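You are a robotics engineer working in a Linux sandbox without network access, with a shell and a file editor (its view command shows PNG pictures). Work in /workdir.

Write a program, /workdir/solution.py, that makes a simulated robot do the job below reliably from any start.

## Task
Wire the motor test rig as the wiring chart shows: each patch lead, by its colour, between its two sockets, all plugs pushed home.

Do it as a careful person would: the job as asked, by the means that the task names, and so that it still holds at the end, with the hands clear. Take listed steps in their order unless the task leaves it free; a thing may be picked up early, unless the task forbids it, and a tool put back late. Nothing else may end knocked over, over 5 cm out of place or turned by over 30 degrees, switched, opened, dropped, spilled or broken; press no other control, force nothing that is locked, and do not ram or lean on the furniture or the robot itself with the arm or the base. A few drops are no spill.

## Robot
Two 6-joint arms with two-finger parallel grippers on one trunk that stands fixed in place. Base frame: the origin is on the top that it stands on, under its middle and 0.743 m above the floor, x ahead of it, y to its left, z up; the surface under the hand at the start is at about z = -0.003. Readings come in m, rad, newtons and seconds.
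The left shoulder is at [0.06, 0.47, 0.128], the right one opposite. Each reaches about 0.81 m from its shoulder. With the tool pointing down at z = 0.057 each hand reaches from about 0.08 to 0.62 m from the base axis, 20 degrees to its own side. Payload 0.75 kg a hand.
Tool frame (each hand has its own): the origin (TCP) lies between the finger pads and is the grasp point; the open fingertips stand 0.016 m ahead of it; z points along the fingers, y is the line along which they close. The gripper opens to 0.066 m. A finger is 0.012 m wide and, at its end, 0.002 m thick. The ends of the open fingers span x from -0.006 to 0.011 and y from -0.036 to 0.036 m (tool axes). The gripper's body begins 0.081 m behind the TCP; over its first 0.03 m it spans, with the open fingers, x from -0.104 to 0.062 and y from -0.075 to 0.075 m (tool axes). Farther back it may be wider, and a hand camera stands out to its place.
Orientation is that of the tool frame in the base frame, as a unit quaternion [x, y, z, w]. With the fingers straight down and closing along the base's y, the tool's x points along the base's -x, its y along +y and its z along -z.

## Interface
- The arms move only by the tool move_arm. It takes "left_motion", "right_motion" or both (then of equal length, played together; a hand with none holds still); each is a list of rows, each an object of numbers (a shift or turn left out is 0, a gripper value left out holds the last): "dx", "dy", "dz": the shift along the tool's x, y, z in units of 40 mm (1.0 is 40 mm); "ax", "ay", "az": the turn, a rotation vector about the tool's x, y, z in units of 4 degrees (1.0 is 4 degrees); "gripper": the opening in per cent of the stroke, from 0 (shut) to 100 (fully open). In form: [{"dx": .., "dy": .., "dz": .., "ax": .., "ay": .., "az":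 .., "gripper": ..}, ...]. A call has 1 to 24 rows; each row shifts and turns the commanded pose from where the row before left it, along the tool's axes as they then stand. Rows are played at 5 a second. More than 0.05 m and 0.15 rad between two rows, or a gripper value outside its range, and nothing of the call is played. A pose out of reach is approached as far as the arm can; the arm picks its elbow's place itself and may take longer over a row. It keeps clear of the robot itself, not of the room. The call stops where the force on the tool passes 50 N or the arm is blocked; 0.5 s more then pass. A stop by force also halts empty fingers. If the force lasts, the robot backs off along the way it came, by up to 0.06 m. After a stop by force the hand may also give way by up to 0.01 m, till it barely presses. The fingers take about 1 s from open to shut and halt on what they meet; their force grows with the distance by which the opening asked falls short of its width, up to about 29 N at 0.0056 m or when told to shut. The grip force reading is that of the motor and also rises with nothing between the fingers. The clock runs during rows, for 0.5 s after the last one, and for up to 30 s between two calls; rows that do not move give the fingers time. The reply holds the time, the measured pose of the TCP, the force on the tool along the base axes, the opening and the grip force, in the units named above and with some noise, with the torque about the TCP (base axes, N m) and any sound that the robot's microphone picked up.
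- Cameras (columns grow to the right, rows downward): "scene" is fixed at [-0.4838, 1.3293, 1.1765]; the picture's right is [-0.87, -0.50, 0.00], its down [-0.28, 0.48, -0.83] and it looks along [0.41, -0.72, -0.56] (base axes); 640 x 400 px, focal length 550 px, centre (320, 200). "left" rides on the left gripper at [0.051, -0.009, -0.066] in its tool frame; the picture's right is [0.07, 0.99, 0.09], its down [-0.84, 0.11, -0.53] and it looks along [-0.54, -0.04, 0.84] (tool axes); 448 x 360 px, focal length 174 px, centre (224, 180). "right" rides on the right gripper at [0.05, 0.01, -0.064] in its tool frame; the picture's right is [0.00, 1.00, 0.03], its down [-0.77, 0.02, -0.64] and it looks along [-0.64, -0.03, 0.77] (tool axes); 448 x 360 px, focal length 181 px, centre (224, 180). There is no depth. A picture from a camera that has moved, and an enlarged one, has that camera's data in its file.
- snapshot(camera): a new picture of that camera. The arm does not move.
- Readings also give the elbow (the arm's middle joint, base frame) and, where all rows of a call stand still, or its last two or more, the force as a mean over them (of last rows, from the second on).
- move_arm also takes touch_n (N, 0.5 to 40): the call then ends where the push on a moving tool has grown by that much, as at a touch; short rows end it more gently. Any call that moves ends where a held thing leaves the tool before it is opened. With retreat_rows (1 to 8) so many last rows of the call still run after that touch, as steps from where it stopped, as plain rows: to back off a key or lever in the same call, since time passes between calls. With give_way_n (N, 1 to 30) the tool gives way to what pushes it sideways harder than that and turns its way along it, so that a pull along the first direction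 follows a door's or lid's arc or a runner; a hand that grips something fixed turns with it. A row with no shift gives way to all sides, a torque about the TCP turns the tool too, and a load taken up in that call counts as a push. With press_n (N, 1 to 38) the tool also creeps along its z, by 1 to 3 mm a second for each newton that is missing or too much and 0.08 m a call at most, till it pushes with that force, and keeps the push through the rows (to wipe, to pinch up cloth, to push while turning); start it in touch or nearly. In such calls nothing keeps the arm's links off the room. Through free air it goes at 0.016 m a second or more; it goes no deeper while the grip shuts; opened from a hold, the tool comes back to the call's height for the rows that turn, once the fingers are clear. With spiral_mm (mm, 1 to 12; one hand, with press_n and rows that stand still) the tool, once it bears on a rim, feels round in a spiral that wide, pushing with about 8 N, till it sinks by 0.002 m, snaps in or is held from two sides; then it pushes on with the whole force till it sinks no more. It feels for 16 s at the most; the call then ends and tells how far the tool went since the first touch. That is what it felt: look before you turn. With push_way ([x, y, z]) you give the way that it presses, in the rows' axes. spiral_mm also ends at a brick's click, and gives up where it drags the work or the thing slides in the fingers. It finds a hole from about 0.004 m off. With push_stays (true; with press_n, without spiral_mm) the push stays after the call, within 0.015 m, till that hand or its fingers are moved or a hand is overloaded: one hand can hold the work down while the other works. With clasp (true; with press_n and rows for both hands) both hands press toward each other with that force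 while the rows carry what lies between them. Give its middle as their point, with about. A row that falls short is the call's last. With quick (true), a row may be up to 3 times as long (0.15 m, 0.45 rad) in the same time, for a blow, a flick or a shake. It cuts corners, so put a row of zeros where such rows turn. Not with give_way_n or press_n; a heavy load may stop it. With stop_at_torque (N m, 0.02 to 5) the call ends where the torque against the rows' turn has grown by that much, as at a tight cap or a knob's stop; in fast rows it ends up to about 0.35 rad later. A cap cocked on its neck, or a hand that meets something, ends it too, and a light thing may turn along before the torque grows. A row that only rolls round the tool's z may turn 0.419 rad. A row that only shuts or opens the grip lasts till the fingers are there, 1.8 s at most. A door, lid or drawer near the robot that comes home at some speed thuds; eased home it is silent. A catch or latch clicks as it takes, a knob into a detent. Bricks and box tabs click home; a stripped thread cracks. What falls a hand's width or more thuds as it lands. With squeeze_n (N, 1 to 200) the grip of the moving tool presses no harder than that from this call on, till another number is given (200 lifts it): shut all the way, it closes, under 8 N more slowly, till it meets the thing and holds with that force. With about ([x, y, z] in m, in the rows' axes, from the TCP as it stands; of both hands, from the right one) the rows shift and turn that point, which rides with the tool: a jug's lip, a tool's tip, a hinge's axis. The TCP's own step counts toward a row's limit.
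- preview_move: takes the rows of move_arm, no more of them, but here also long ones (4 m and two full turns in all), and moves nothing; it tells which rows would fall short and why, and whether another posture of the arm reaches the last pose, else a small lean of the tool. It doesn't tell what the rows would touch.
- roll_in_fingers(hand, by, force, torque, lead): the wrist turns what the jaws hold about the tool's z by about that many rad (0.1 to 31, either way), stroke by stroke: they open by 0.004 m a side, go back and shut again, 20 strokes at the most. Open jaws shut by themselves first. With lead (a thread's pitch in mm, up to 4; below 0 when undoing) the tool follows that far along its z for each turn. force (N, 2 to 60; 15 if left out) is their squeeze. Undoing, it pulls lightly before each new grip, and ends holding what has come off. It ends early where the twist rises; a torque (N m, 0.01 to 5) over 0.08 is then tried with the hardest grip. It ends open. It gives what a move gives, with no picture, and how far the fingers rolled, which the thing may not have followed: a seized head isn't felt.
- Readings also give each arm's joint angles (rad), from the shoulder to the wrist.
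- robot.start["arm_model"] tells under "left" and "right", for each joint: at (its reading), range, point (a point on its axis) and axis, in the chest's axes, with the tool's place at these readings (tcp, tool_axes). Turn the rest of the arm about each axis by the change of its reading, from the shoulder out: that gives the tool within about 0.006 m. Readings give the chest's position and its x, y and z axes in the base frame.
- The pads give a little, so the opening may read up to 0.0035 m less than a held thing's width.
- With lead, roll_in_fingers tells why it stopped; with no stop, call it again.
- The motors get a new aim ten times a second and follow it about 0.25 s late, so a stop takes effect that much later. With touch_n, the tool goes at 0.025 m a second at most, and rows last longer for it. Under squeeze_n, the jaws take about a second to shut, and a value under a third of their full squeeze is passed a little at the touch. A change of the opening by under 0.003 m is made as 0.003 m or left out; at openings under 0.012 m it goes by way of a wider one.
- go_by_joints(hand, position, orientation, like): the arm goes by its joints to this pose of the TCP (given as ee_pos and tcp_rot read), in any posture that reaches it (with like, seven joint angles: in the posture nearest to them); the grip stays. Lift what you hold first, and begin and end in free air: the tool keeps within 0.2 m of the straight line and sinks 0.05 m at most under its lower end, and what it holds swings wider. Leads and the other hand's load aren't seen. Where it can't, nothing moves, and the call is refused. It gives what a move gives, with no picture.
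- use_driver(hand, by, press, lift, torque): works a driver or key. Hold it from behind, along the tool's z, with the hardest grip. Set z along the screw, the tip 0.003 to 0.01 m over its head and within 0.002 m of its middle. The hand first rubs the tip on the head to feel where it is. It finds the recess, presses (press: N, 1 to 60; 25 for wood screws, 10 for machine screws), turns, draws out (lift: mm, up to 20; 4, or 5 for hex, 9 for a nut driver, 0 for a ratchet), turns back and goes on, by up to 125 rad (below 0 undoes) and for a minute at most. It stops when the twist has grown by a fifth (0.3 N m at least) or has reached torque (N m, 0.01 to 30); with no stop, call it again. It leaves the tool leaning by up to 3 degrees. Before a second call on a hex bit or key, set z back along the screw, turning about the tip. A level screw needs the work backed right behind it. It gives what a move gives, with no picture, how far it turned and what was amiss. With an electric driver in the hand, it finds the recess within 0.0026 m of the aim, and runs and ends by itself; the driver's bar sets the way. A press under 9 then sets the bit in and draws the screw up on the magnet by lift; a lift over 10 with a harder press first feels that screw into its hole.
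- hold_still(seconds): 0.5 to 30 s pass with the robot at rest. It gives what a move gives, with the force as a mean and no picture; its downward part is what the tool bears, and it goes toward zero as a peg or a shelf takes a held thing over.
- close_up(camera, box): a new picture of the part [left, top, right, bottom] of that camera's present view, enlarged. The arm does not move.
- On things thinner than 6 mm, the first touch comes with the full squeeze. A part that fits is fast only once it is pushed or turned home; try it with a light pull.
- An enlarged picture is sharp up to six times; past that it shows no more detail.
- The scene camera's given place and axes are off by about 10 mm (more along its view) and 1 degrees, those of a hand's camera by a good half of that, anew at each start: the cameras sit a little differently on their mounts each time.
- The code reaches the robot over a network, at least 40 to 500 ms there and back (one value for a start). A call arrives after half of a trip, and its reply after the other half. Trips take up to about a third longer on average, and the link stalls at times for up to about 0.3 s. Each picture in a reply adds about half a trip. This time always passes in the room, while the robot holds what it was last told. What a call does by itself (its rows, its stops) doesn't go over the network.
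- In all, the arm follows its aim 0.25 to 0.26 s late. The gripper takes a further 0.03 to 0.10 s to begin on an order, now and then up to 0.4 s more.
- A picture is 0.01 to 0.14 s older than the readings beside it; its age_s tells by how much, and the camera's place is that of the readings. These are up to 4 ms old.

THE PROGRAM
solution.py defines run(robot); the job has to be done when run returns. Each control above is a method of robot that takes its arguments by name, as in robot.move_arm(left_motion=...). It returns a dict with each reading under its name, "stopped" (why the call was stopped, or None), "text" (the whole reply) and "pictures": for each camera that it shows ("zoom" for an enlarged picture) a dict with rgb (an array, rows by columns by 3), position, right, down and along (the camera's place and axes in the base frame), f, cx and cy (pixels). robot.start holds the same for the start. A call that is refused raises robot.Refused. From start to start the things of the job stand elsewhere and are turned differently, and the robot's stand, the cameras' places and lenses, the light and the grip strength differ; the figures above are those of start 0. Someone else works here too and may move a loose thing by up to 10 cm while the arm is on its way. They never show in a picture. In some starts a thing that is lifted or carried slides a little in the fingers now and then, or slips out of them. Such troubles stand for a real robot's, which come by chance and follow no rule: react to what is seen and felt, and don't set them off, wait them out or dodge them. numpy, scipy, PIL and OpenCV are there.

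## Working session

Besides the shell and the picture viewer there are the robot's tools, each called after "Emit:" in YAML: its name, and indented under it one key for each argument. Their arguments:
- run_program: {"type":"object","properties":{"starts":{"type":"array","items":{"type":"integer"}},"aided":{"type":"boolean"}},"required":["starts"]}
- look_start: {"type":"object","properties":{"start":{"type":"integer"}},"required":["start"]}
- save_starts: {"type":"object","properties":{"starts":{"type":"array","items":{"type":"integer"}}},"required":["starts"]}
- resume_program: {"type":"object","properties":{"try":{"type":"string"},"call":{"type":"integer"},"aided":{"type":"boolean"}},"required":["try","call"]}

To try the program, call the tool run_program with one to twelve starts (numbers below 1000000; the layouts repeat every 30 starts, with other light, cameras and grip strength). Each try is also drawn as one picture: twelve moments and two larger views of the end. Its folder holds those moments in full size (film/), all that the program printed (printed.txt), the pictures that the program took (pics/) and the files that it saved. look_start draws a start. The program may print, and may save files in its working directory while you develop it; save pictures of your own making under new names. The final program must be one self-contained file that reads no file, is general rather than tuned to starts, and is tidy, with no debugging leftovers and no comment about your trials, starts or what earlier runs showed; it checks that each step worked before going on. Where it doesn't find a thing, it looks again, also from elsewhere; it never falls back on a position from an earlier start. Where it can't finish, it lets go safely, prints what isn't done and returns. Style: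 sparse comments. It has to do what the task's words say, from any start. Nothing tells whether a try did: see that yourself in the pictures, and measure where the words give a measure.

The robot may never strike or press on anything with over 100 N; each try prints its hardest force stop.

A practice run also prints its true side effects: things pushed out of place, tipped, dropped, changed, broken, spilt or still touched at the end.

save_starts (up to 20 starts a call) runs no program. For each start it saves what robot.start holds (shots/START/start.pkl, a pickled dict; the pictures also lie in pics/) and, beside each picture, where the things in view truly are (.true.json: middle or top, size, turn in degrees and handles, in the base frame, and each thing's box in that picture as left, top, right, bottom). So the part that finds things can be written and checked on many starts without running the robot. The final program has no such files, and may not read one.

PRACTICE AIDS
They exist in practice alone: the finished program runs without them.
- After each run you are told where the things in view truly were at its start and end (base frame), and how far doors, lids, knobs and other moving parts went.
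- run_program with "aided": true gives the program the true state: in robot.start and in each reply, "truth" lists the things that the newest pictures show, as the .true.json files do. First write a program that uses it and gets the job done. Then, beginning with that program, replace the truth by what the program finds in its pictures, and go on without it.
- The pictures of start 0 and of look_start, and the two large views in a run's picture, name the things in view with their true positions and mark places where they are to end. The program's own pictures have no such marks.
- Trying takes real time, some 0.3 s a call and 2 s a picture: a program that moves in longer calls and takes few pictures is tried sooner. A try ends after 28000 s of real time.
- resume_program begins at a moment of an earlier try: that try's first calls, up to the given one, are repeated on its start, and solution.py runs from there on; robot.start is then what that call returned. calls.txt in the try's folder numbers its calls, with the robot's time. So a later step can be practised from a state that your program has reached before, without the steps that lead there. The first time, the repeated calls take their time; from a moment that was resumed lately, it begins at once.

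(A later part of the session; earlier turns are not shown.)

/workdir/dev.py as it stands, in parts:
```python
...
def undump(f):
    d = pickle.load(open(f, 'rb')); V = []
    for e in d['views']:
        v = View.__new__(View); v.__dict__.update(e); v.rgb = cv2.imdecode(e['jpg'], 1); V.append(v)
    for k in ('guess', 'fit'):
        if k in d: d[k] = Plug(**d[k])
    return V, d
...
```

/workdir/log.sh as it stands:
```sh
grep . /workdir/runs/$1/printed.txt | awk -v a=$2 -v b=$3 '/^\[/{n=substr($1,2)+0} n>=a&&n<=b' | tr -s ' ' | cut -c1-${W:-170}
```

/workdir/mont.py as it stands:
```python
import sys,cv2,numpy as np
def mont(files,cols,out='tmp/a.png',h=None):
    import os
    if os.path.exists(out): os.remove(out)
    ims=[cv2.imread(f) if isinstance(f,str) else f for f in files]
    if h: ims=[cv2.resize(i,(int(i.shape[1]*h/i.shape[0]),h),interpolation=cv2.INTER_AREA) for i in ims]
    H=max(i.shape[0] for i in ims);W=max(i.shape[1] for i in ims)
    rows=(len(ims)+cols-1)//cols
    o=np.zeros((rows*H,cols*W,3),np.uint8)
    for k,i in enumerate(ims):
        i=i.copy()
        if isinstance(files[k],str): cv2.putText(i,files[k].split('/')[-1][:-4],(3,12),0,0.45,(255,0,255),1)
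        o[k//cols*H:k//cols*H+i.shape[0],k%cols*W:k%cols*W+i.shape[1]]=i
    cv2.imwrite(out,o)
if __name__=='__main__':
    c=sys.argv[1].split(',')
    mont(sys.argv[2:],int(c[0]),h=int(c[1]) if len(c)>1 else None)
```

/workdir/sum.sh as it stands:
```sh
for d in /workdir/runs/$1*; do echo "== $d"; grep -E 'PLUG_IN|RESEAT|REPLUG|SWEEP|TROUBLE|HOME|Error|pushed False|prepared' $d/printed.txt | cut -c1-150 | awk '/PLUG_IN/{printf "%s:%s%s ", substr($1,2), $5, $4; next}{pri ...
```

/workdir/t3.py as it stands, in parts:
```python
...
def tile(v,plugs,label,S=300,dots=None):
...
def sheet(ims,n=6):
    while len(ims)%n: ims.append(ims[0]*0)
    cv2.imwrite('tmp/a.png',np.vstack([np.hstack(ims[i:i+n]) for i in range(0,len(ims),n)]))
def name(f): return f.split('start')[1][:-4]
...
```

```bash
cd /workdir && sh sum.sh 032 | sed -e "s/\['[a-z_]*', /[/" -e "s/'//g" | cut -c1-200; ls runs/032_start1 | grep -v -E '^(d|v|state)[0-9]'; ls runs/032_start1/film | head -20; ls runs/032_start1/pics | wc -l
```

```text
== /workdir/runs/032_start0
[98 265s] prepared [ 0.28  -0.057  0.038] -0.07941665920760954 0.9231787744518039
98:green6 149:green1 273:blue11 336:blue4 [345 641s] TROUBLE the plug isnt where it was [connect, plug_in, pick]
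352:blue4 [366 677s] REPLUG 11
[374 692s]  pushed False [-0.5 -1.9  8.5]
[380 703s] TROUBLE the right arm was stopped: stopped in row 5 (right hand): the force on the tool passed its limit at 120 N (the readings are from a 
387:blue4 [408 748s] TROUBLE the plug isnt where it was [connect, plug_in, pick]
415:blue4 [422 773s] TROUBLE the plug isnt where it was [connect, plug_in, pick]
429:blue4 [479 886s] TROUBLE no loose blue plug was found [connect, plug_in, find]
484:blue4 [528 976s] TROUBLE no loose blue plug was found [connect, plug_in, find]
533:blue4 [578 1072s] TROUBLE no loose blue plug was found [connect, plug_in, find]
583:red8 [630 1168s] TROUBLE the rig isnt seen where it was [plug_in, enter, socket_views]
641:red8 [686 1261s] TROUBLE the rig isnt seen where it was [plug_in, enter, socket_views]
699:red8 [740 1356s] TROUBLE the rig isnt seen where it was [plug_in, enter, socket_views]
753:red8 [796 1455s] TROUBLE the rig isnt seen where it was [plug_in, enter, socket_views]
809:red8 [852 1553s] TROUBLE the rig isnt seen where it was [plug_in, enter, socket_views]
863:red8 [912 1658s] TROUBLE the rig isnt seen where it was [plug_in, enter, socket_views]
925:red8 [965 1748s] TROUBLE the rig isnt seen where it was [plug_in, enter, socket_views]
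978:red8 [1029 1860s] TROUBLE the rig isnt seen where it was [plug_in, enter, socket_views]
    job = begin(robot); log(job.order()); job.wire(); job.clear_hands(); log(HOME, len(job.home), job.home); save_state(job); scene(end)
    if NT[0] > 14 or SPY[0].t > 3000: raise SystemError(too many troubles)
SystemError: too many troubles
== /workdir/runs/032_start1
[82 208s] prepared [ 0.338 -0.081  0.043] 0.059190811176444945 1.0791555642695299
82:green6 137:green1 191:blue11 245:blue4 315:red8 393:red2 446:black9 506:black5 [544 970s]  SWEEP [-0.179  0.984 -0.   ]
563:yellow0 618:yellow3 675:white7 [714 1246s]  SWEEP [ 0.994  0.109 -0.   ]
748:white10 [764 1317s] TROUBLE no free way for the right arm [hand_over, meet, travel]
[872 1471s] HOME 12 {0, 1, 2, 3, 4, 5, 6, 7, 8, 9, 10, 11}
== /workdir/runs/032_start10
[80 203s] prepared [ 0.34  -0.119  0.046] -0.035460871956956914 1.0667044672627162
80:green6 139:green1 196:blue11 250:blue4 [269 533s] TROUBLE the plug isnt where it was [connect, plug_in, pick]
276:blue4 333:red8 423:red2 473:black9 493:black9 558:black5 620:yellow0 704:yellow3 757:white7 [807 1409s]  SWEEP [ 0.062 -0.998  0.   ]
[817 1422s] TROUBLE the plug isnt seen in the right hand [plug_in, enter, measure]
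828:white7 [873 1523s]  SWEEP [ 0.358  0.934 -0.   ]
[882 1535s] TROUBLE the plug isnt seen in the left hand [plug_in, enter, measure]
893:white7 [935 1632s]  SWEEP [ 0.05  -0.999  0.   ]
[943 1643s]  SWEEP [ 0.125 -0.992  0.   ]
[955 1658s]  SWEEP [ 0.112 -0.994  0.   ]
[963 1670s]  SWEEP [ 0.195 -0.981  0.   ]
[988 1712s]  pushed False [ 0.4 -0.3 -3.5]
[1000 1734s] RESEAT 7
[1021 1768s] TROUBLE the rig isnt seen where it was [inspect, standing, socket_views]
[1032 1791s] REPLUG 7
[1043 1812s]  pushed False [-1.4 -1.7 26.8]
[1055 1829s]  SWEEP [ 0.361 -0.932  0.   ]
[1069 1847s]  SWEEP [ 0.203 -0.979  0.   ]
[1081 1862s]  SWEEP [ 0.197 -0.981  0.   ]
[1094 1879s]  SWEEP [ 0.161 -0.987  0.   ]
[1119 1923s]  pushed False [ 0.2 -1.  -1.9]
[1129 1938s] TROUBLE the rig isnt seen where it was [inspect, standing, socket_views]
[1142 1964s] RESEAT 7
1161:white10 [1255 2147s] TROUBLE the rig isnt seen where it was [inspect, standing, socket_views]
[1265 2164s] TROUBLE the rig isnt seen where it was [inspect, standing, socket_views]
[1278 2192s] RESEAT 7
[1294 2228s]  pushed False [ 0.9 -0.1 -0.7]
[1304 2245s] TROUBLE the rig isnt seen where it was [inspect, standing, socket_views]
[1316 2268s] REPLUG 7
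[1324 2284s]  pushed False [ 0.7  1.  10.8]
[1332 2292s]  SWEEP [ 0.286 -0.958  0.   ]
[1351 2316s]  SWEEP [ 0.846  0.534 -0.   ]
[1362 2331s]  SWEEP [ 0.032  0.999 -0.   ]
[1369 2341s]  SWEEP [ 0.864 -0.504 -0.   ]
[1426 2428s] HOME 12 {0, 1, 2, 3, 4, 5, 6, 7, 8, 9, 10, 11}
== /workdir/runs/032_start11
[83 217s] prepared [ 0.382 -0.101  0.038] 0.05649774978860689 0.9844442220986271
83:green6 143:green1 199:blue11 263:blue4 324:red8 343:red8 [394 774s]  SWEEP [ 0.868  0.496 -0.   ]
416:red2 482:black9 [538 1023s] TROUBLE the rig isnt seen where it was [plug_in, enter, socket_views]
549:black9 614:black5 677:yellow0 765:yellow3 821:white7 884:white10 [904 1626s] TROUBLE no free way for the right arm [hand_over, meet, travel]
[931 1667s]  SWEEP [ 0.991 -0.134 -0.   ]
[940 1680s]  SWEEP [ 0.682 -0.731  0.   ]
[949 1693s]  SWEEP [ 0.987  0.161 -0.   ]
[959 1707s]  SWEEP [ 0.94   0.342 -0.   ]
[1015 1802s] HOME 12 {0, 1, 2, 3, 4, 5, 6, 7, 8, 9, 10, 11}
== /workdir/runs/032_start17
[80 225s] prepared [ 0.295 -0.091  0.043] 0.0020024733756269708 1.020655802957851
80:green6 194:green1 268:blue11 346:blue4 402:red8 461:red2 [470 947s] TROUBLE the left arm doesnt reach there [plug_in, pick, line]
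477:red2 [490 990s] TROUBLE the right arm was stopped: stopped in row 7 (right hand): the force on the tool passed its limit at 62 N (the readings are from af 
[498 1006s] REPLUG 8
[508 1031s]  pushed False [-1.5 -1.8  5.7]
[511 1037s] TROUBLE the right arm was stopped: stopped in row 7 (right hand): the held thing left the tool; the commanded pose is now the measured one
518:red2 [534 1086s] TROUBLE too little of the plug is free for the other hand [meet, plan_pass, rear_grip]
[540 1094s] TROUBLE too little of the plug is free for the other hand [meet, plan_pass, rear_grip]
[546 1102s] TROUBLE too little of the plug is free for the other hand [meet, plan_pass, rear_grip]
555:red2 [562 1135s] TROUBLE the plug isnt where it was [connect, plug_in, pick]
569:red2 [576 1160s] TROUBLE the plug isnt where it was [connect, plug_in, pick]
583:red2 [641 1305s] TROUBLE no loose red plug was found [connect, plug_in, find]
646:red2 [669 1367s] TROUBLE the plug isnt where it was [connect, plug_in, pick]
[673 1374s] TROUBLE the right arm was stopped: stopped in row 2 (right hand): the force on the tool passed its limit at 50 N (the readings are from af
[674 1374s] TROUBLE no free way for the left arm [view, face, travel]
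675:black9 [676 1377s] TROUBLE the right arm was stopped: stopped in row 4 (right hand): the force on the tool passed its limit at 50 N (the readings are from af
[678 1379s] TROUBLE the right arm was stopped: stopped in row 6 (right hand): the force on the tool passed its limit at 50 N (the readings are from af
[679 1379s] TROUBLE no free way for the left arm [view, face, travel]
    job = begin(robot); log(job.order()); job.wire(); job.clear_hands(); log(HOME, len(job.home), job.home); save_state(job); scene(end)
    if NT[0] > 14 or SPY[0].t > 3000: raise SystemError(too many troubles)
SystemError: too many troubles
== /workdir/runs/032_start2
[65 134s] prepared [ 0.357 -0.019  0.047] 0.03592915782543795 1.0760207571760707
65:green6 [106 219s]  SWEEP [ 0.658 -0.753  0.   ]
127:green1 [151 286s] TROUBLE the right hand missed the plug [plug_in, pick, take_hold]
159:green1 216:blue11 275:blue4 313:blue4 373:red8 428:red2 [479 815s]  pushed False [-0.2  0.1 -9.3]
[490 834s] RESEAT 2
506:black9 596:black5 646:yellow3 699:yellow0 755:white7 815:white10 [852 1406s] TROUBLE the plug isnt seen in the right hand [plug_in, enter, measure]
863:white10 [910 1508s] TROUBLE the plug isnt seen in the right hand [plug_in, enter, measure]
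[923 1536s] REPLUG 7
[935 1559s]  pushed False [ 0.1  2.9 31.2]
961:white10 [1006 1666s]  SWEEP [ 0.633  0.774 -0.   ]
[1017 1680s] TROUBLE the plug isnt seen in the right hand [plug_in, enter, measure]
1029:white10 [1069 1773s]  SWEEP [ 0.965  0.264 -0.   ]
[1081 1788s]  SWEEP [ 0.346  0.938 -0.   ]
[1094 1803s] TROUBLE the plug has turned in the fingers [connect, plug_in, enter]
[1105 1824s] REPLUG 7
[1115 1842s]  pushed False [ 0.4 -2.3  9.1]
[1117 1844s] TROUBLE the plug isnt seen in the left hand [connect, replug, measure]
1126:white10 [1167 1933s]  SWEEP [ 0.679  0.734 -0.   ]
[1176 1944s]  SWEEP [ 0.445  0.895 -0.   ]
[1189 1960s] TROUBLE the plug has turned in the fingers [connect, plug_in, enter]
1200:white10 [1207 1993s] TROUBLE the plug isnt where it was [connect, plug_in, pick]
[1256 2069s] RESEAT 2
[1273 2098s] TROUBLE the left arm was stopped: stopped in row 1 (left hand): the force on the tool passed its limit at 50 N (the readings are from aft
[1299 2149s] RESEAT 5
[1314 2181s]  pushed False [-2.6  1.4 -2.8]
1328:white7 1400:white10 [1413 2352s] TROUBLE the plug isnt where it was [connect, plug_in, pick]
1420:white10 [1461 2425s] TROUBLE the plug isnt seen in the right hand [plug_in, enter, measure]
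[1473 2451s] REPLUG 7
[1484 2472s]  pushed False [ 0.3  2.8 34.3]
1518:white10 [1563 2584s]  SWEEP [ 0.874  0.486 -0.   ]
[1573 2597s]  SWEEP [ 0.846  0.533 -0.   ]
[1579 2606s]  SWEEP [ 0.801  0.599 -0.   ]
[1587 2617s]  SWEEP [ 0.788  0.616 -0.   ]
[1657 2731s] RESEAT 2
[1671 2761s]  pushed False [-1.3  0.  -2.3]
[1714 2828s] HOME 12 {2, 0, 1, 3, 6, 4, 8, 9, 5, 11, 7, 10}
== /workdir/runs/032_start3
[70 174s] prepared [ 0.357 -0.019  0.045] 0.0630994962613682 1.0252350310978797
70:green6 143:green1 230:blue11 316:blue4 373:red8 486:red2 576:black9 684:black5 [694 1280s] TROUBLE the left arm doesnt reach there [plug_in, pick, line]
701:black5 [708 1310s] TROUBLE the left arm doesnt reach there [plug_in, pick, line]
[715 1326s] REPLUG 9
[731 1364s]  pushed False [-0.5  0.6  4.3]
[734 1368s] TROUBLE the right arm was stopped: stopped in row 4 (right hand): the force on the tool passed its limit at 50 N (the readings are from af
744:black5 [771 1438s] TROUBLE too little of the plug is free for the other hand [meet, plan_pass, rear_grip]
[777 1446s] TROUBLE too little of the plug is free for the other hand [meet, plan_pass, rear_grip]
[783 1453s] TROUBLE too little of the plug is free for the other hand [meet, plan_pass, rear_grip]
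792:black5 849:yellow3 910:yellow0 [934 1752s] TROUBLE the right hand missed the plug [plug_in, pick, take_hold]
943:yellow0 1014:white7 [1060 1990s]  SWEEP [ 0.348  0.937 -0.   ]
[1075 2010s]  SWEEP [ 0.561  0.828 -0.   ]
[1087 2027s]  SWEEP [ 0.678  0.735 -0.   ]
[1099 2043s]  SWEEP [ 0.612  0.791 -0.   ]
[1134 2101s]  pushed False [-4.2  6.6 -1.7]
1145:white7 [1207 2238s] TROUBLE the plug isnt seen in the right hand [plug_in, enter, measure]
1218:white7 [1222 2281s] TROUBLE the right arm was stopped: stopped in row 3 (right hand): the force on the tool passed its limit at 65 N (the readings are from a
1229:white7 [1233 2302s] TROUBLE the right arm was stopped: stopped in row 3 (right hand): the force on the tool passed its limit at 60 N (the readings are from a
1240:white7 [1244 2324s] TROUBLE the right arm was stopped: stopped in row 3 (right hand): the force on the tool passed its limit at 60 N (the readings are from a
1251:white7 [1255 2346s] TROUBLE the right arm was stopped: stopped in row 3 (right hand): the force on the tool passed its limit at 60 N (the readings are from a
1262:white7 [1266 2368s] TROUBLE the right arm was stopped: stopped in row 3 (right hand): the force on the tool passed its limit at 61 N (the readings are from a
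1273:white7 [1277 2391s] TROUBLE the right arm was stopped: stopped in row 3 (right hand): the force on the tool passed its limit at 60 N (the readings are from a
1284:white10 [1305 2441s] TROUBLE the left hand missed the plug [plug_in, pick, take_hold]
    job = begin(robot); log(job.order()); job.wire(); job.clear_hands(); log(HOME, len(job.home), job.home); save_state(job); scene(end)
    if NT[0] > 14 or SPY[0].t > 3000: raise SystemError(too many troubles)
SystemError: too many troubles
== /workdir/runs/032_start4
[66 148s] prepared [ 0.297 -0.081  0.042] 0.048337410816535434 1.0641201821202484
66:green6 133:green1 182:blue11 239:blue4 [263 506s] TROUBLE the left hand missed the plug [plug_in, pick, take_hold]
271:blue4 358:red8 424:red2 [432 802s] TROUBLE the plug isnt where it was [connect, plug_in, pick]
439:red2 [444 827s] TROUBLE the plug isnt where it was [connect, plug_in, pick]
[451 840s] REPLUG 8
[462 866s]  pushed False [-0.5 -3.6 10.2]
[475 885s] TROUBLE the rig isnt seen where it was [replug, enter, socket_views]
484:red2 541:black9 [587 1100s]  SWEEP [-0.54  -0.842  0.   ]
[596 1114s]  SWEEP [ 0.328 -0.945  0.   ]
[606 1129s]  SWEEP [-0.616 -0.788  0.   ]
[615 1144s]  SWEEP [-0.629 -0.778  0.   ]
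648:black5 666:black5 721:yellow0 783:yellow3 [825 1521s]  SWEEP [-0.908  0.419  0.   ]
866:white7 [911 1668s]  SWEEP [ 0.767  0.642 -0.   ]
[925 1687s]  SWEEP [ 0.551  0.834 -0.   ]
[936 1704s]  SWEEP [ 0.442  0.897 -0.   ]
[948 1721s]  SWEEP [ 0.377  0.926 -0.   ]
984:white10 [1021 1845s] TROUBLE the plug isnt seen in the right hand [plug_in, enter, measure]
1032:white10 1117:red8 [1166 2120s]  SWEEP [ 0.987  0.163 -0.   ]
[1241 2258s] RESEAT 10
[1256 2295s]  pushed False [-0.7 -0.7 -2.3]
[1281 2344s] TROUBLE the rig isnt seen where it was [inspect, standing, socket_views]
[1303 2383s] HOME 12 {0, 1, 2, 4, 6, 7, 5, 9, 3, 11, 8, 10}
== /workdir/runs/032_start5
[64 131s] prepared [ 0.344 -0.009  0.035] -0.006473832298256102 0.9670284167472466
64:green6 118:green1 200:blue11 299:blue4 354:red8 413:red2 474:black9 [516 866s]  SWEEP [ 0.451  0.893 -0.   ]
536:black5 [549 921s] TROUBLE the plug isnt where it was [connect, plug_in, pick]
556:black5 [565 948s] TROUBLE the plug isnt where it was [connect, plug_in, pick]
[572 961s] REPLUG 9
[580 978s]  pushed False [-1.7 -1.  26.3]
[591 996s]  SWEEP [ 0.949  0.316 -0.   ]
619:black5 681:yellow3 738:yellow0 [750 1256s] TROUBLE the plug isnt where it was [connect, plug_in, pick]
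758:yellow0 [764 1284s] TROUBLE the plug isnt where it was [connect, plug_in, pick]
[772 1300s] REPLUG 3
[782 1319s]  pushed False [-0.3  0.5 16.2]
812:yellow0 862:white7 [925 1563s]  pushed False [ 1.   0.6 15.6]
937:white7 1013:white10 [1053 1774s]  SWEEP [ 0.933  0.36  -0.   ]
[1062 1786s]  SWEEP [ 0.541 -0.841  0.   ]
[1073 1801s]  SWEEP [ 0.478 -0.878  0.   ]
[1087 1819s]  SWEEP [ 0.956  0.294 -0.   ]
[1153 1892s] TROUBLE the pin didnt find its socket [connect, plug_in, enter]
1164:white10 [1202 1975s]  SWEEP [ 0.688  0.726 -0.   ]
[1211 1988s]  SWEEP [ 0.992  0.13  -0.   ]
[1220 1999s]  SWEEP [ 0.945  0.326 -0.   ]
[1237 2020s]  SWEEP [ 0.958 -0.287 -0.   ]
[1347 2161s] HOME 12 {0, 1, 2, 3, 4, 5, 6, 7, 8, 9, 10, 11}
== /workdir/runs/032_start6
[72 182s] prepared [ 0.372 -0.     0.035] 0.006281729967495664 0.9604655567199841
72:green6 132:green1 210:blue11 279:blue4 [288 543s] TROUBLE the left arm doesnt reach there [plug_in, pick, line]
295:blue4 [302 570s] TROUBLE the left arm doesnt reach there [plug_in, pick, line]
[309 581s] REPLUG 11
[320 603s]  pushed False [-3.  -0.9  4.1]
[325 613s] TROUBLE the right arm was stopped: stopped in row 5 (right hand): the held thing left the tool; the commanded pose is now the measured one 
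332:blue4 [378 704s] TROUBLE the rig isnt seen where it was [plug_in, enter, socket_views]
389:blue4 [413 771s] TROUBLE too little of the plug is free for the other hand [hand_over, meet, rear_grip]
[420 782s] TROUBLE too little of the plug is free for the other hand [meet, plan_pass, rear_grip]
[426 789s] TROUBLE too little of the plug is free for the other hand [meet, plan_pass, rear_grip]
435:blue4 [483 888s] TROUBLE the rig isnt seen where it was [plug_in, enter, socket_views]
    job = begin(robot); log(job.order()); job.wire(); job.clear_hands(); log(HOME, len(job.home), job.home); save_state(job); scene(end)
== /workdir/runs/032_start7
[78 206s] prepared [ 0.335 -0.039  0.044] -0.037104875958478105 1.0098912829998747
78:green6 156:green1 [163 361s] TROUBLE the plug isnt where it was [connect, plug_in, pick]
170:green1 [177 390s] TROUBLE the plug isnt where it was [connect, plug_in, pick]
[184 404s] REPLUG 6
[199 436s]  pushed False [-0.7  1.5  7.2]
[202 440s] TROUBLE the left arm was stopped: stopped in row 5 (left hand): the force on the tool passed its limit at 50 N (the readings are from afte 
212:green1 308:blue11 [327 654s] TROUBLE no free way for the right arm [hand_over, meet, travel]
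369:blue4 [379 752s] TROUBLE the plug isnt where it was [connect, plug_in, pick]
387:blue4 [411 805s] TROUBLE no free way for the left arm [hand_over, meet, travel]
[417 812s] TROUBLE no free way for the left arm [hand_over, meet, travel]
[423 819s] TROUBLE no free way for the left arm [hand_over, meet, travel]
[432 832s] REPLUG 11
[445 861s]  pushed False [ 0.1  0.4 12.3]
478:blue4 533:red8 595:red2 661:black9 724:black5 780:yellow3 864:yellow0 [888 1662s] TROUBLE the right hand missed the plug [plug_in, pick, take_hold]
896:yellow0 [932 1740s] TROUBLE the rig isnt seen where it was [plug_in, enter, socket_views]
[938 1755s] TROUBLE the left arm was stopped: stopped in row 4 (left hand): the arm was blocked; the commanded pose is now the measured one [lay_down
[945 1768s] REPLUG 3
[949 1777s] TROUBLE the right hand missed the plug [replug, regrip, take_hold]
957:yellow0 [964 1806s] TROUBLE the left arm doesnt reach there [plug_in, pick, line]
971:yellow0 [980 1834s] TROUBLE the left arm doesnt reach there [plug_in, pick, line]
[987 1848s] REPLUG 3
[1004 1880s]  pushed False [-3.5 -0.1 32.1]
1031:yellow0 1099:white7 [1135 2110s]  SWEEP [ 0.996 -0.088 -0.   ]
[1144 2124s] TROUBLE the plug isnt seen in the right hand [plug_in, enter, measure]
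    job = begin(robot); log(job.order()); job.wire(); job.clear_hands(); log(HOME, len(job.home), job.home); save_state(job); scene(end)
    if NT[0] > 14 or SPY[0].t > 3000: raise SystemError(too many troubles)
SystemError: too many troubles
== /workdir/runs/032_start9
[70 137s] prepared [ 0.257 -0.032  0.043] -0.04740757275780913 0.9820458689481683
70:green6 134:green1 182:blue11 241:blue4 310:red8 [348 601s]  SWEEP [ 0.937  0.348 -0.   ]
[359 615s]  SWEEP [ 0.948  0.318 -0.   ]
[406 666s]  SWEEP [ 0.967  0.256 -0.   ]
[417 680s]  SWEEP [ 0.946  0.323 -0.   ]
[449 718s] TROUBLE the pin didnt find its socket [connect, plug_in, enter]
460:red8 513:red2 573:black9 639:black5 692:yellow3 745:yellow0 807:white7 885:white10 [920 1480s]  SWEEP [ 1.     0.011 -0.   ]
[933 1495s] TROUBLE the plug isnt seen in the right hand [plug_in, enter, measure]
944:white10 [961 1544s] TROUBLE the right hand missed the plug [plug_in, pick, take_hold]
[968 1554s] REPLUG 7
[980 1577s]  pushed False [-0.   3.1  6.5]
[982 1578s] TROUBLE the plug isnt seen in the left hand [connect, replug, measure]
991:white10 [1008 1627s] TROUBLE the left hand missed the plug [plug_in, pick, take_hold]
1016:white10 [1060 1714s]  SWEEP [ 1.     0.001 -0.   ]
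1114:white7 [1153 1866s]  SWEEP [-0.593  0.805 -0.   ]
[1161 1878s]  SWEEP [-0.991  0.135  0.   ]
[1168 1888s]  SWEEP [ 0.546  0.838 -0.   ]
[1178 1900s]  SWEEP [-0.982  0.187  0.   ]
[1252 2009s] HOME 12 {0, 1, 2, 3, 4, 6, 5, 8, 9, 10, 11, 7}
calls.txt
film
film.png
pics
printed.txt
solution.py
00_0s.png
01_41s.png
02_107s.png
03_166s.png
04_241s.png
05_344s.png
06_531s.png
07_734s.png
08_908s.png
09_1065s.png
10_1315s.png
11_1477s.png
466
```

```bash
cd /workdir && python3 mont.py 4 runs/032_start*/d*final.jpg
```

```text
(no output)
```

View /workdir/tmp/a.png

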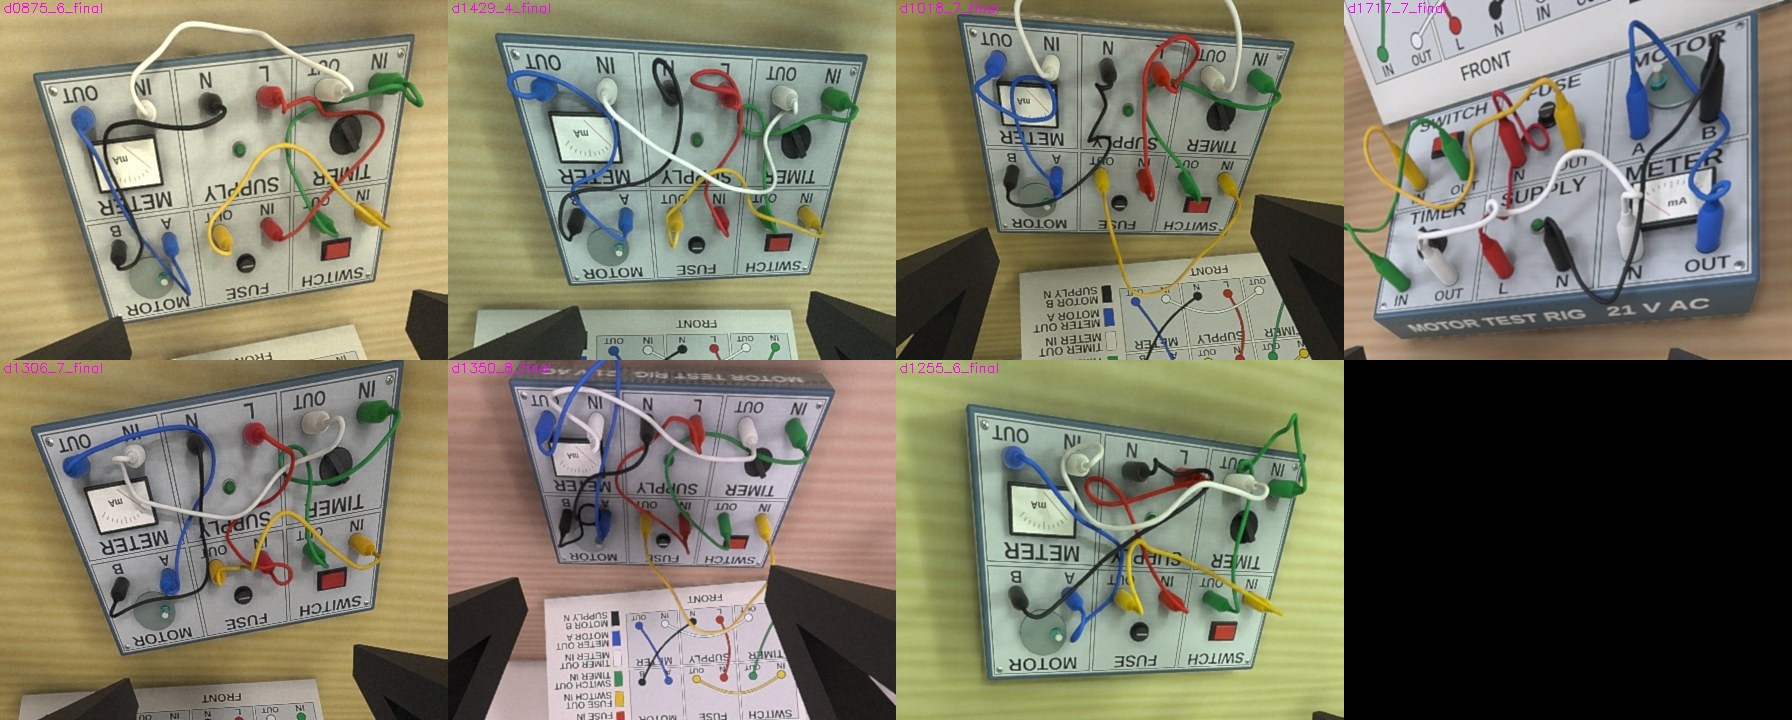

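```bash
cd /workdir && cat > t4.py <<'EOF'
from t3 import *
# t4.py run kind S ncols start:from-to[:step] ...
run, kind, S, n = sys.argv[1], sys.argv[2], int(sys.argv[3]), int(sys.argv[4]); ims = []
for a in sys.argv[5:]:
    s, r, *st = a.split(':'); lo, hi = (list(map(int, r.split('-'))) * 2)[:2]
    fs = [f for f in sorted(glob.glob(f'runs/{run}_start{s}/v*.pkl')) if lo <= int(f.split('/v')[1][:4]) <= hi and any(k in f.split('/v')[1] for k in kind.split(','))]
    for f in fs[::int(st[0]) if st else 1]:
        V, d = undump(f)
        for v in V: ims.append(tile(v, [d['fit']] + ([d['guess']] if os.environ.get('G') else []), name(f) + ' %.2f' % d['fit'].score, S, np.zeros((0, 3))))
sheet(ims, n)
EOF
./py t4.py 032 enter 310 6 10:930-975:2 3:1055-1110:2 4:905-960:2 11:925-970:2
```

```text
(no output)
```

View /workdir/tmp/a.png

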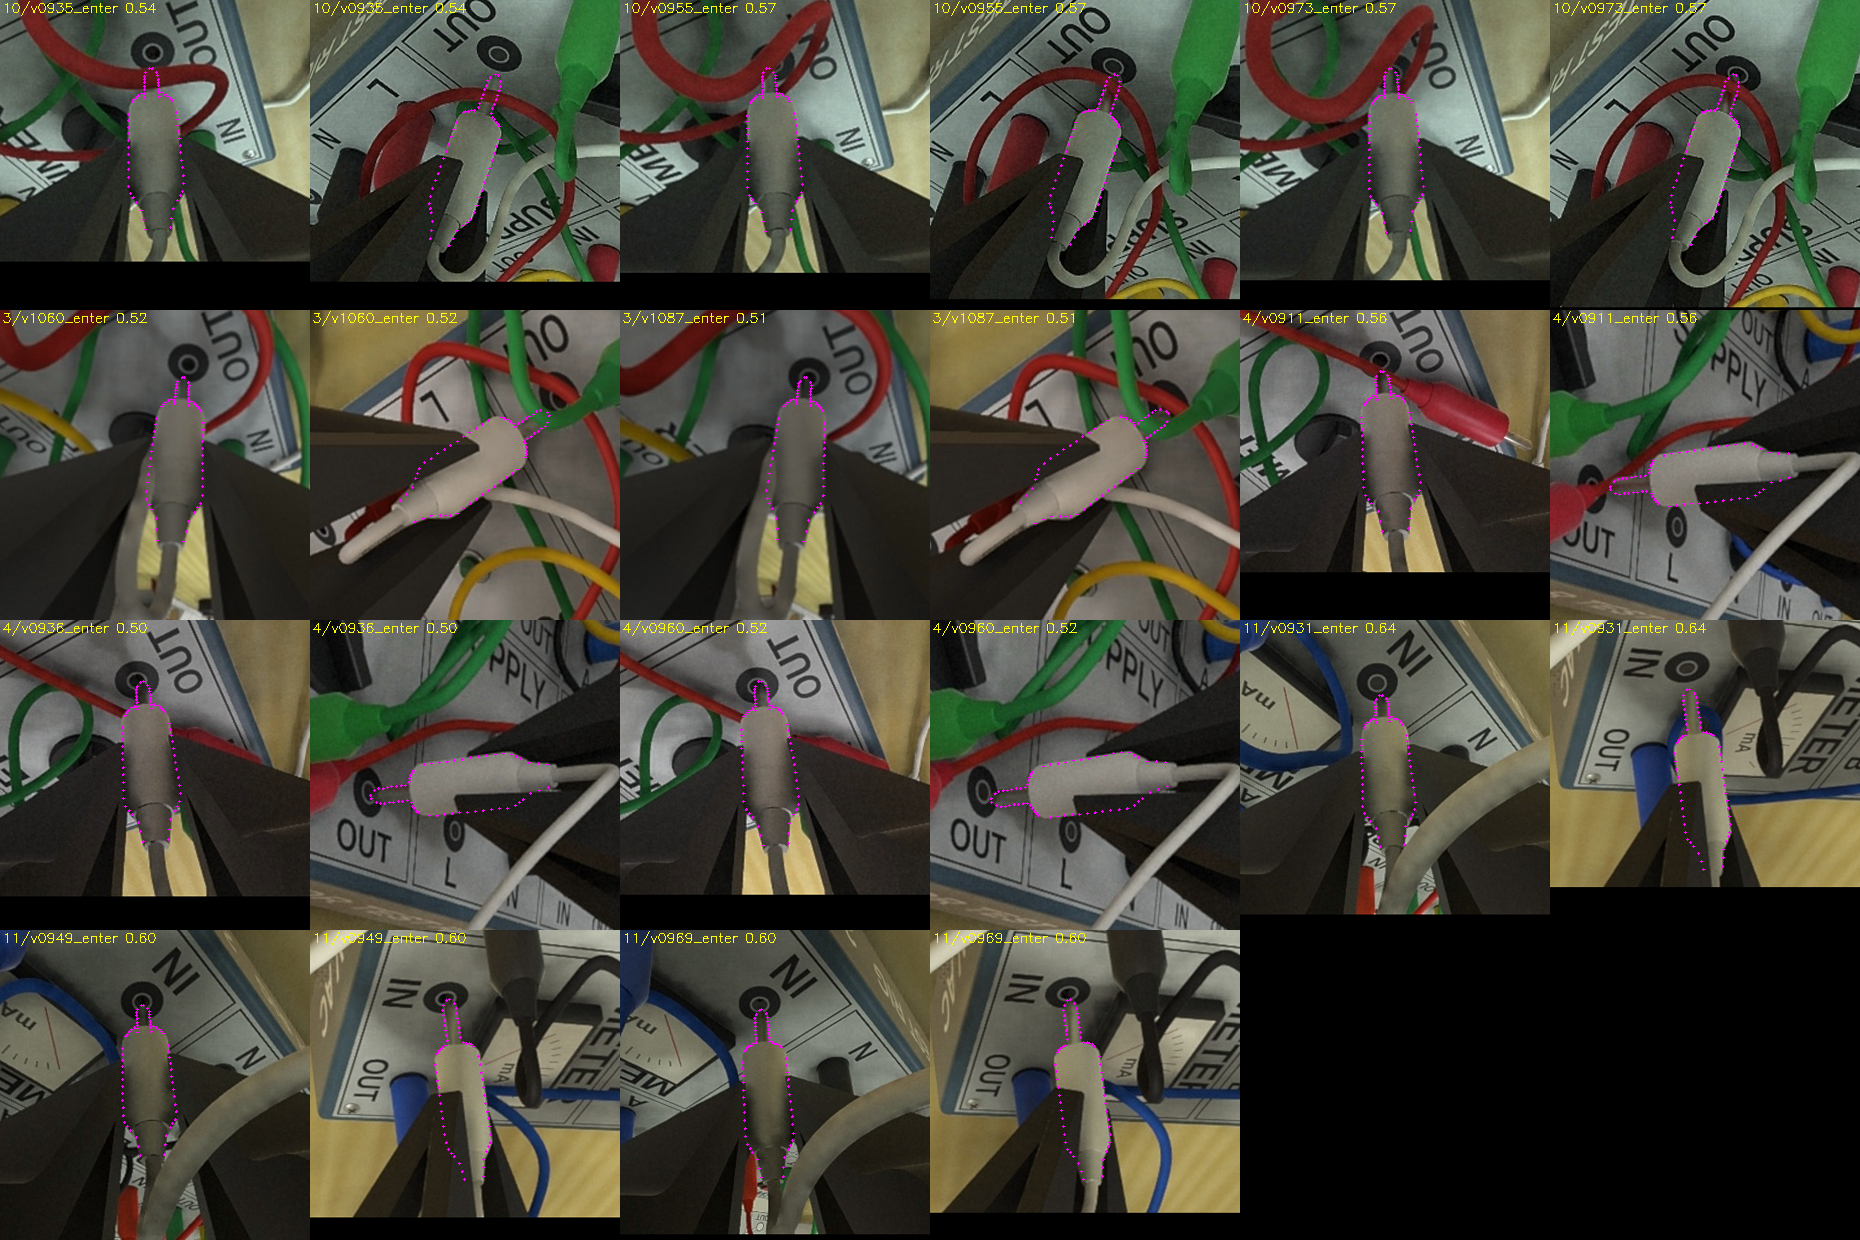

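```bash
cd /workdir && G=1 ./py t4.py 032 pick 235 8 0:345 4:432 4:444 5:549 5:565 5:750 5:764 7:163 7:177 7:379 10:269 2:1207 2:1413 17:562 2:135-151 3:915-934 4:245-263 7:870-888 9:950-961 9:995-1008; for a in "0 336 345" "4 424 444" "5 536 565" "5 738 764" "7 156 177" "7 369 379" "10 250 269"; do set -- $a; echo == $1; sh log.sh 032_start$1 $2 $3 | grep -E "pick|survey" | grep -v TROUBLE; done
```

```text
== 0
[340 630s] survey [ 0.118 -0.047 0.002] ['blue [ 0.168 -0.14 0.003] [-0.4 -0.91 -0.08] 0.69']
[340 630s] pick left blue [ 0.168 -0.14 0.003] [-0.4 -0.91 -0.08] 0.69 tilt 23 beta -82 along -0.0040
[345 641s] fit pick blue [ 0.168 -0.14 0.003] [-0.39 -0.92 -0.09] 0.43 moved [-0.1 0. -0. ]
== 4
[428 792s] survey [ 0.124 -0.039 0.002] ['red [ 0.163 -0.117 0.001] [-0.93 0.37 0.05] 0.58']
[428 792s] pick right red [ 0.163 -0.117 0.001] [-0.93 0.37 0.05] 0.58 tilt 1 beta -100 along -0.0040
[432 802s] fit pick red [ 0.162 -0.115 0.008] [-0.94 0.35 -0.06] 0.38 moved [-0.7 2.1 5.8]
[441 820s] survey [ 0.166 -0.119 0.001] ['red [ 0.17 -0.112 0.001] [ 0.99 -0.15 0.02] 0.49']
[441 820s] pick right red [ 0.17 -0.112 0.001] [ 0.99 -0.15 0.02] 0.49 tilt -5 beta 82 along -0.0040
[444 827s] fit pick red [ 0.166 -0.112 0.008] [ 0.94 -0.16 0.29] 0.43 moved [-4.7 0.5 10.4]
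== 5
[540 904s] survey [ 0.168 -0.023 -0.002] []
[542 906s] survey [ 0.139 -0.091 -0.008] []
[546 914s] survey [ 0.139 0.059 -0.008] ['black [ 0.213 -0.075 -0.002] [ 0.03 0.99 -0.1 ] 0.58']
[546 914s] pick left black [ 0.213 -0.075 -0.002] [ 0.03 0.99 -0.1 ] 0.58 tilt 1 beta 89 along -0.0040
[549 921s] fit pick black [ 0.215 -0.078 -0.008] [ 0.11 0.97 -0.21] 0.58 moved [ 3. -3.5 -7.3]
[558 934s] survey [ 0.213 -0.078 -0.001] []
[560 937s] survey [ 0.134 -0.112 -0.008] ['black [ 0.212 -0.071 -0.002] [ 0.13 0.99 -0.07] 0.52']
[560 937s] pick left black [ 0.212 -0.071 -0.002] [ 0.13 0.99 -0.07] 0.52 tilt 0 beta -88 along -0.0040
[565 948s] fit pick black [ 0.214 -0.069 -0.011] [ 0.14 0.94 -0.31] 0.50 moved [ 2.5 1.6 -11.7]
== 5
[742 1237s] survey [ 0.16 0.003 -0.002] []
[744 1242s] survey [ 0.152 0.051 -0.008] ['yellow [ 0.232 -0.008 -0.002] [-0.85 -0.52 0.09] 0.61']
[744 1242s] pick right yellow [ 0.232 -0.008 -0.002] [-0.85 -0.52 0.09] 0.61 tilt -0 beta -114 along -0.0040
[750 1256s] fit pick yellow [ 0.231 -0.009 -0.003] [-0.85 -0.52 0.11] 0.38 moved [-0.7 -1.1 -0.4]
[760 1275s] survey [ 0.235 -0.007 -0.002] ['yellow [ 0.229 -0.002 -0.002] [-0.54 -0.84 0.05] 0.68']
[760 1275s] pick right yellow [ 0.229 -0.002 -0.002] [-0.54 -0.84 0.05] 0.68 tilt 1 beta -115 along -0.0040
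[764 1284s] fit pick yellow [ 0.229 -0.004 0.005] [-0.5 -0.84 0.22] 0.48 moved [ 1.1 -2.1 9.3]
== 7
[160 356s] survey [0.153 0.03 0.006] ['green [ 0.214 -0.026 0.005] [-0.99 -0.1 0.08] 0.56']
[160 356s] pick left green [ 0.214 -0.026 0.005] [-0.99 -0.1 0.08] 0.56 tilt 0 beta -100 along -0.0040
[163 361s] fit pick green [ 0.213 -0.025 0.014] [-0.97 -0.06 0.24] 0.35 moved [-0.6 1.9 10.2]
[172 378s] survey [ 0.218 -0.026 0.005] ['green [ 0.216 -0.022 0.005] [-0.96 -0.27 0.02] 0.55']
[172 378s] pick left green [ 0.216 -0.022 0.005] [-0.96 -0.27 0.02] 0.55 tilt 0 beta -102 along -0.0040
[177 390s] fit pick green [ 0.213 -0.024 0.015] [-0.96 -0.25 -0.08] 0.42 moved [-2.6 -1.2 7.8]
== 7
[373 736s] survey [ 0.136 -0.044 0.006] ['blue [ 0.201 -0.015 0.005] [-0.98 0.17 0.12] 0.53']
[373 736s] pick left blue [ 0.201 -0.015 0.005] [-0.98 0.17 0.12] 0.53 tilt -1 beta -101 along -0.0040
[379 752s] fit pick blue [ 0.201 -0.016 0.013] [-0.94 0.12 0.33] 0.36 moved [ 0.1 -2.1 10.1]
== 10
[254 505s] survey [0.282 0.117 0.006] []
[256 510s] survey [ 0.296 0.053 -0.002] []
[258 513s] survey [ 0.146 0.053 -0.002] []
[260 516s] survey [ 0.446 0.053 -0.002] []
[264 524s] survey [ 0.296 -0.097 0.046] ['blue [ 0.219 -0.136 0.005] [-0.07 1. -0.01] 0.61', 'blue [ 0.227 -0.142 0.053] [-0.09 1. -0.03] 0.49']
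[264 524s] pick left blue [ 0.227 -0.142 0.053] [-0.09 1. -0.03] 0.49 tilt -0 beta 109 along -0.0040
[269 533s] fit pick blue [ 0.227 -0.143 0.054] [-0.05 0.94 -0.34] 0.48 moved [ 0.7 -1.2 -3.2]
```

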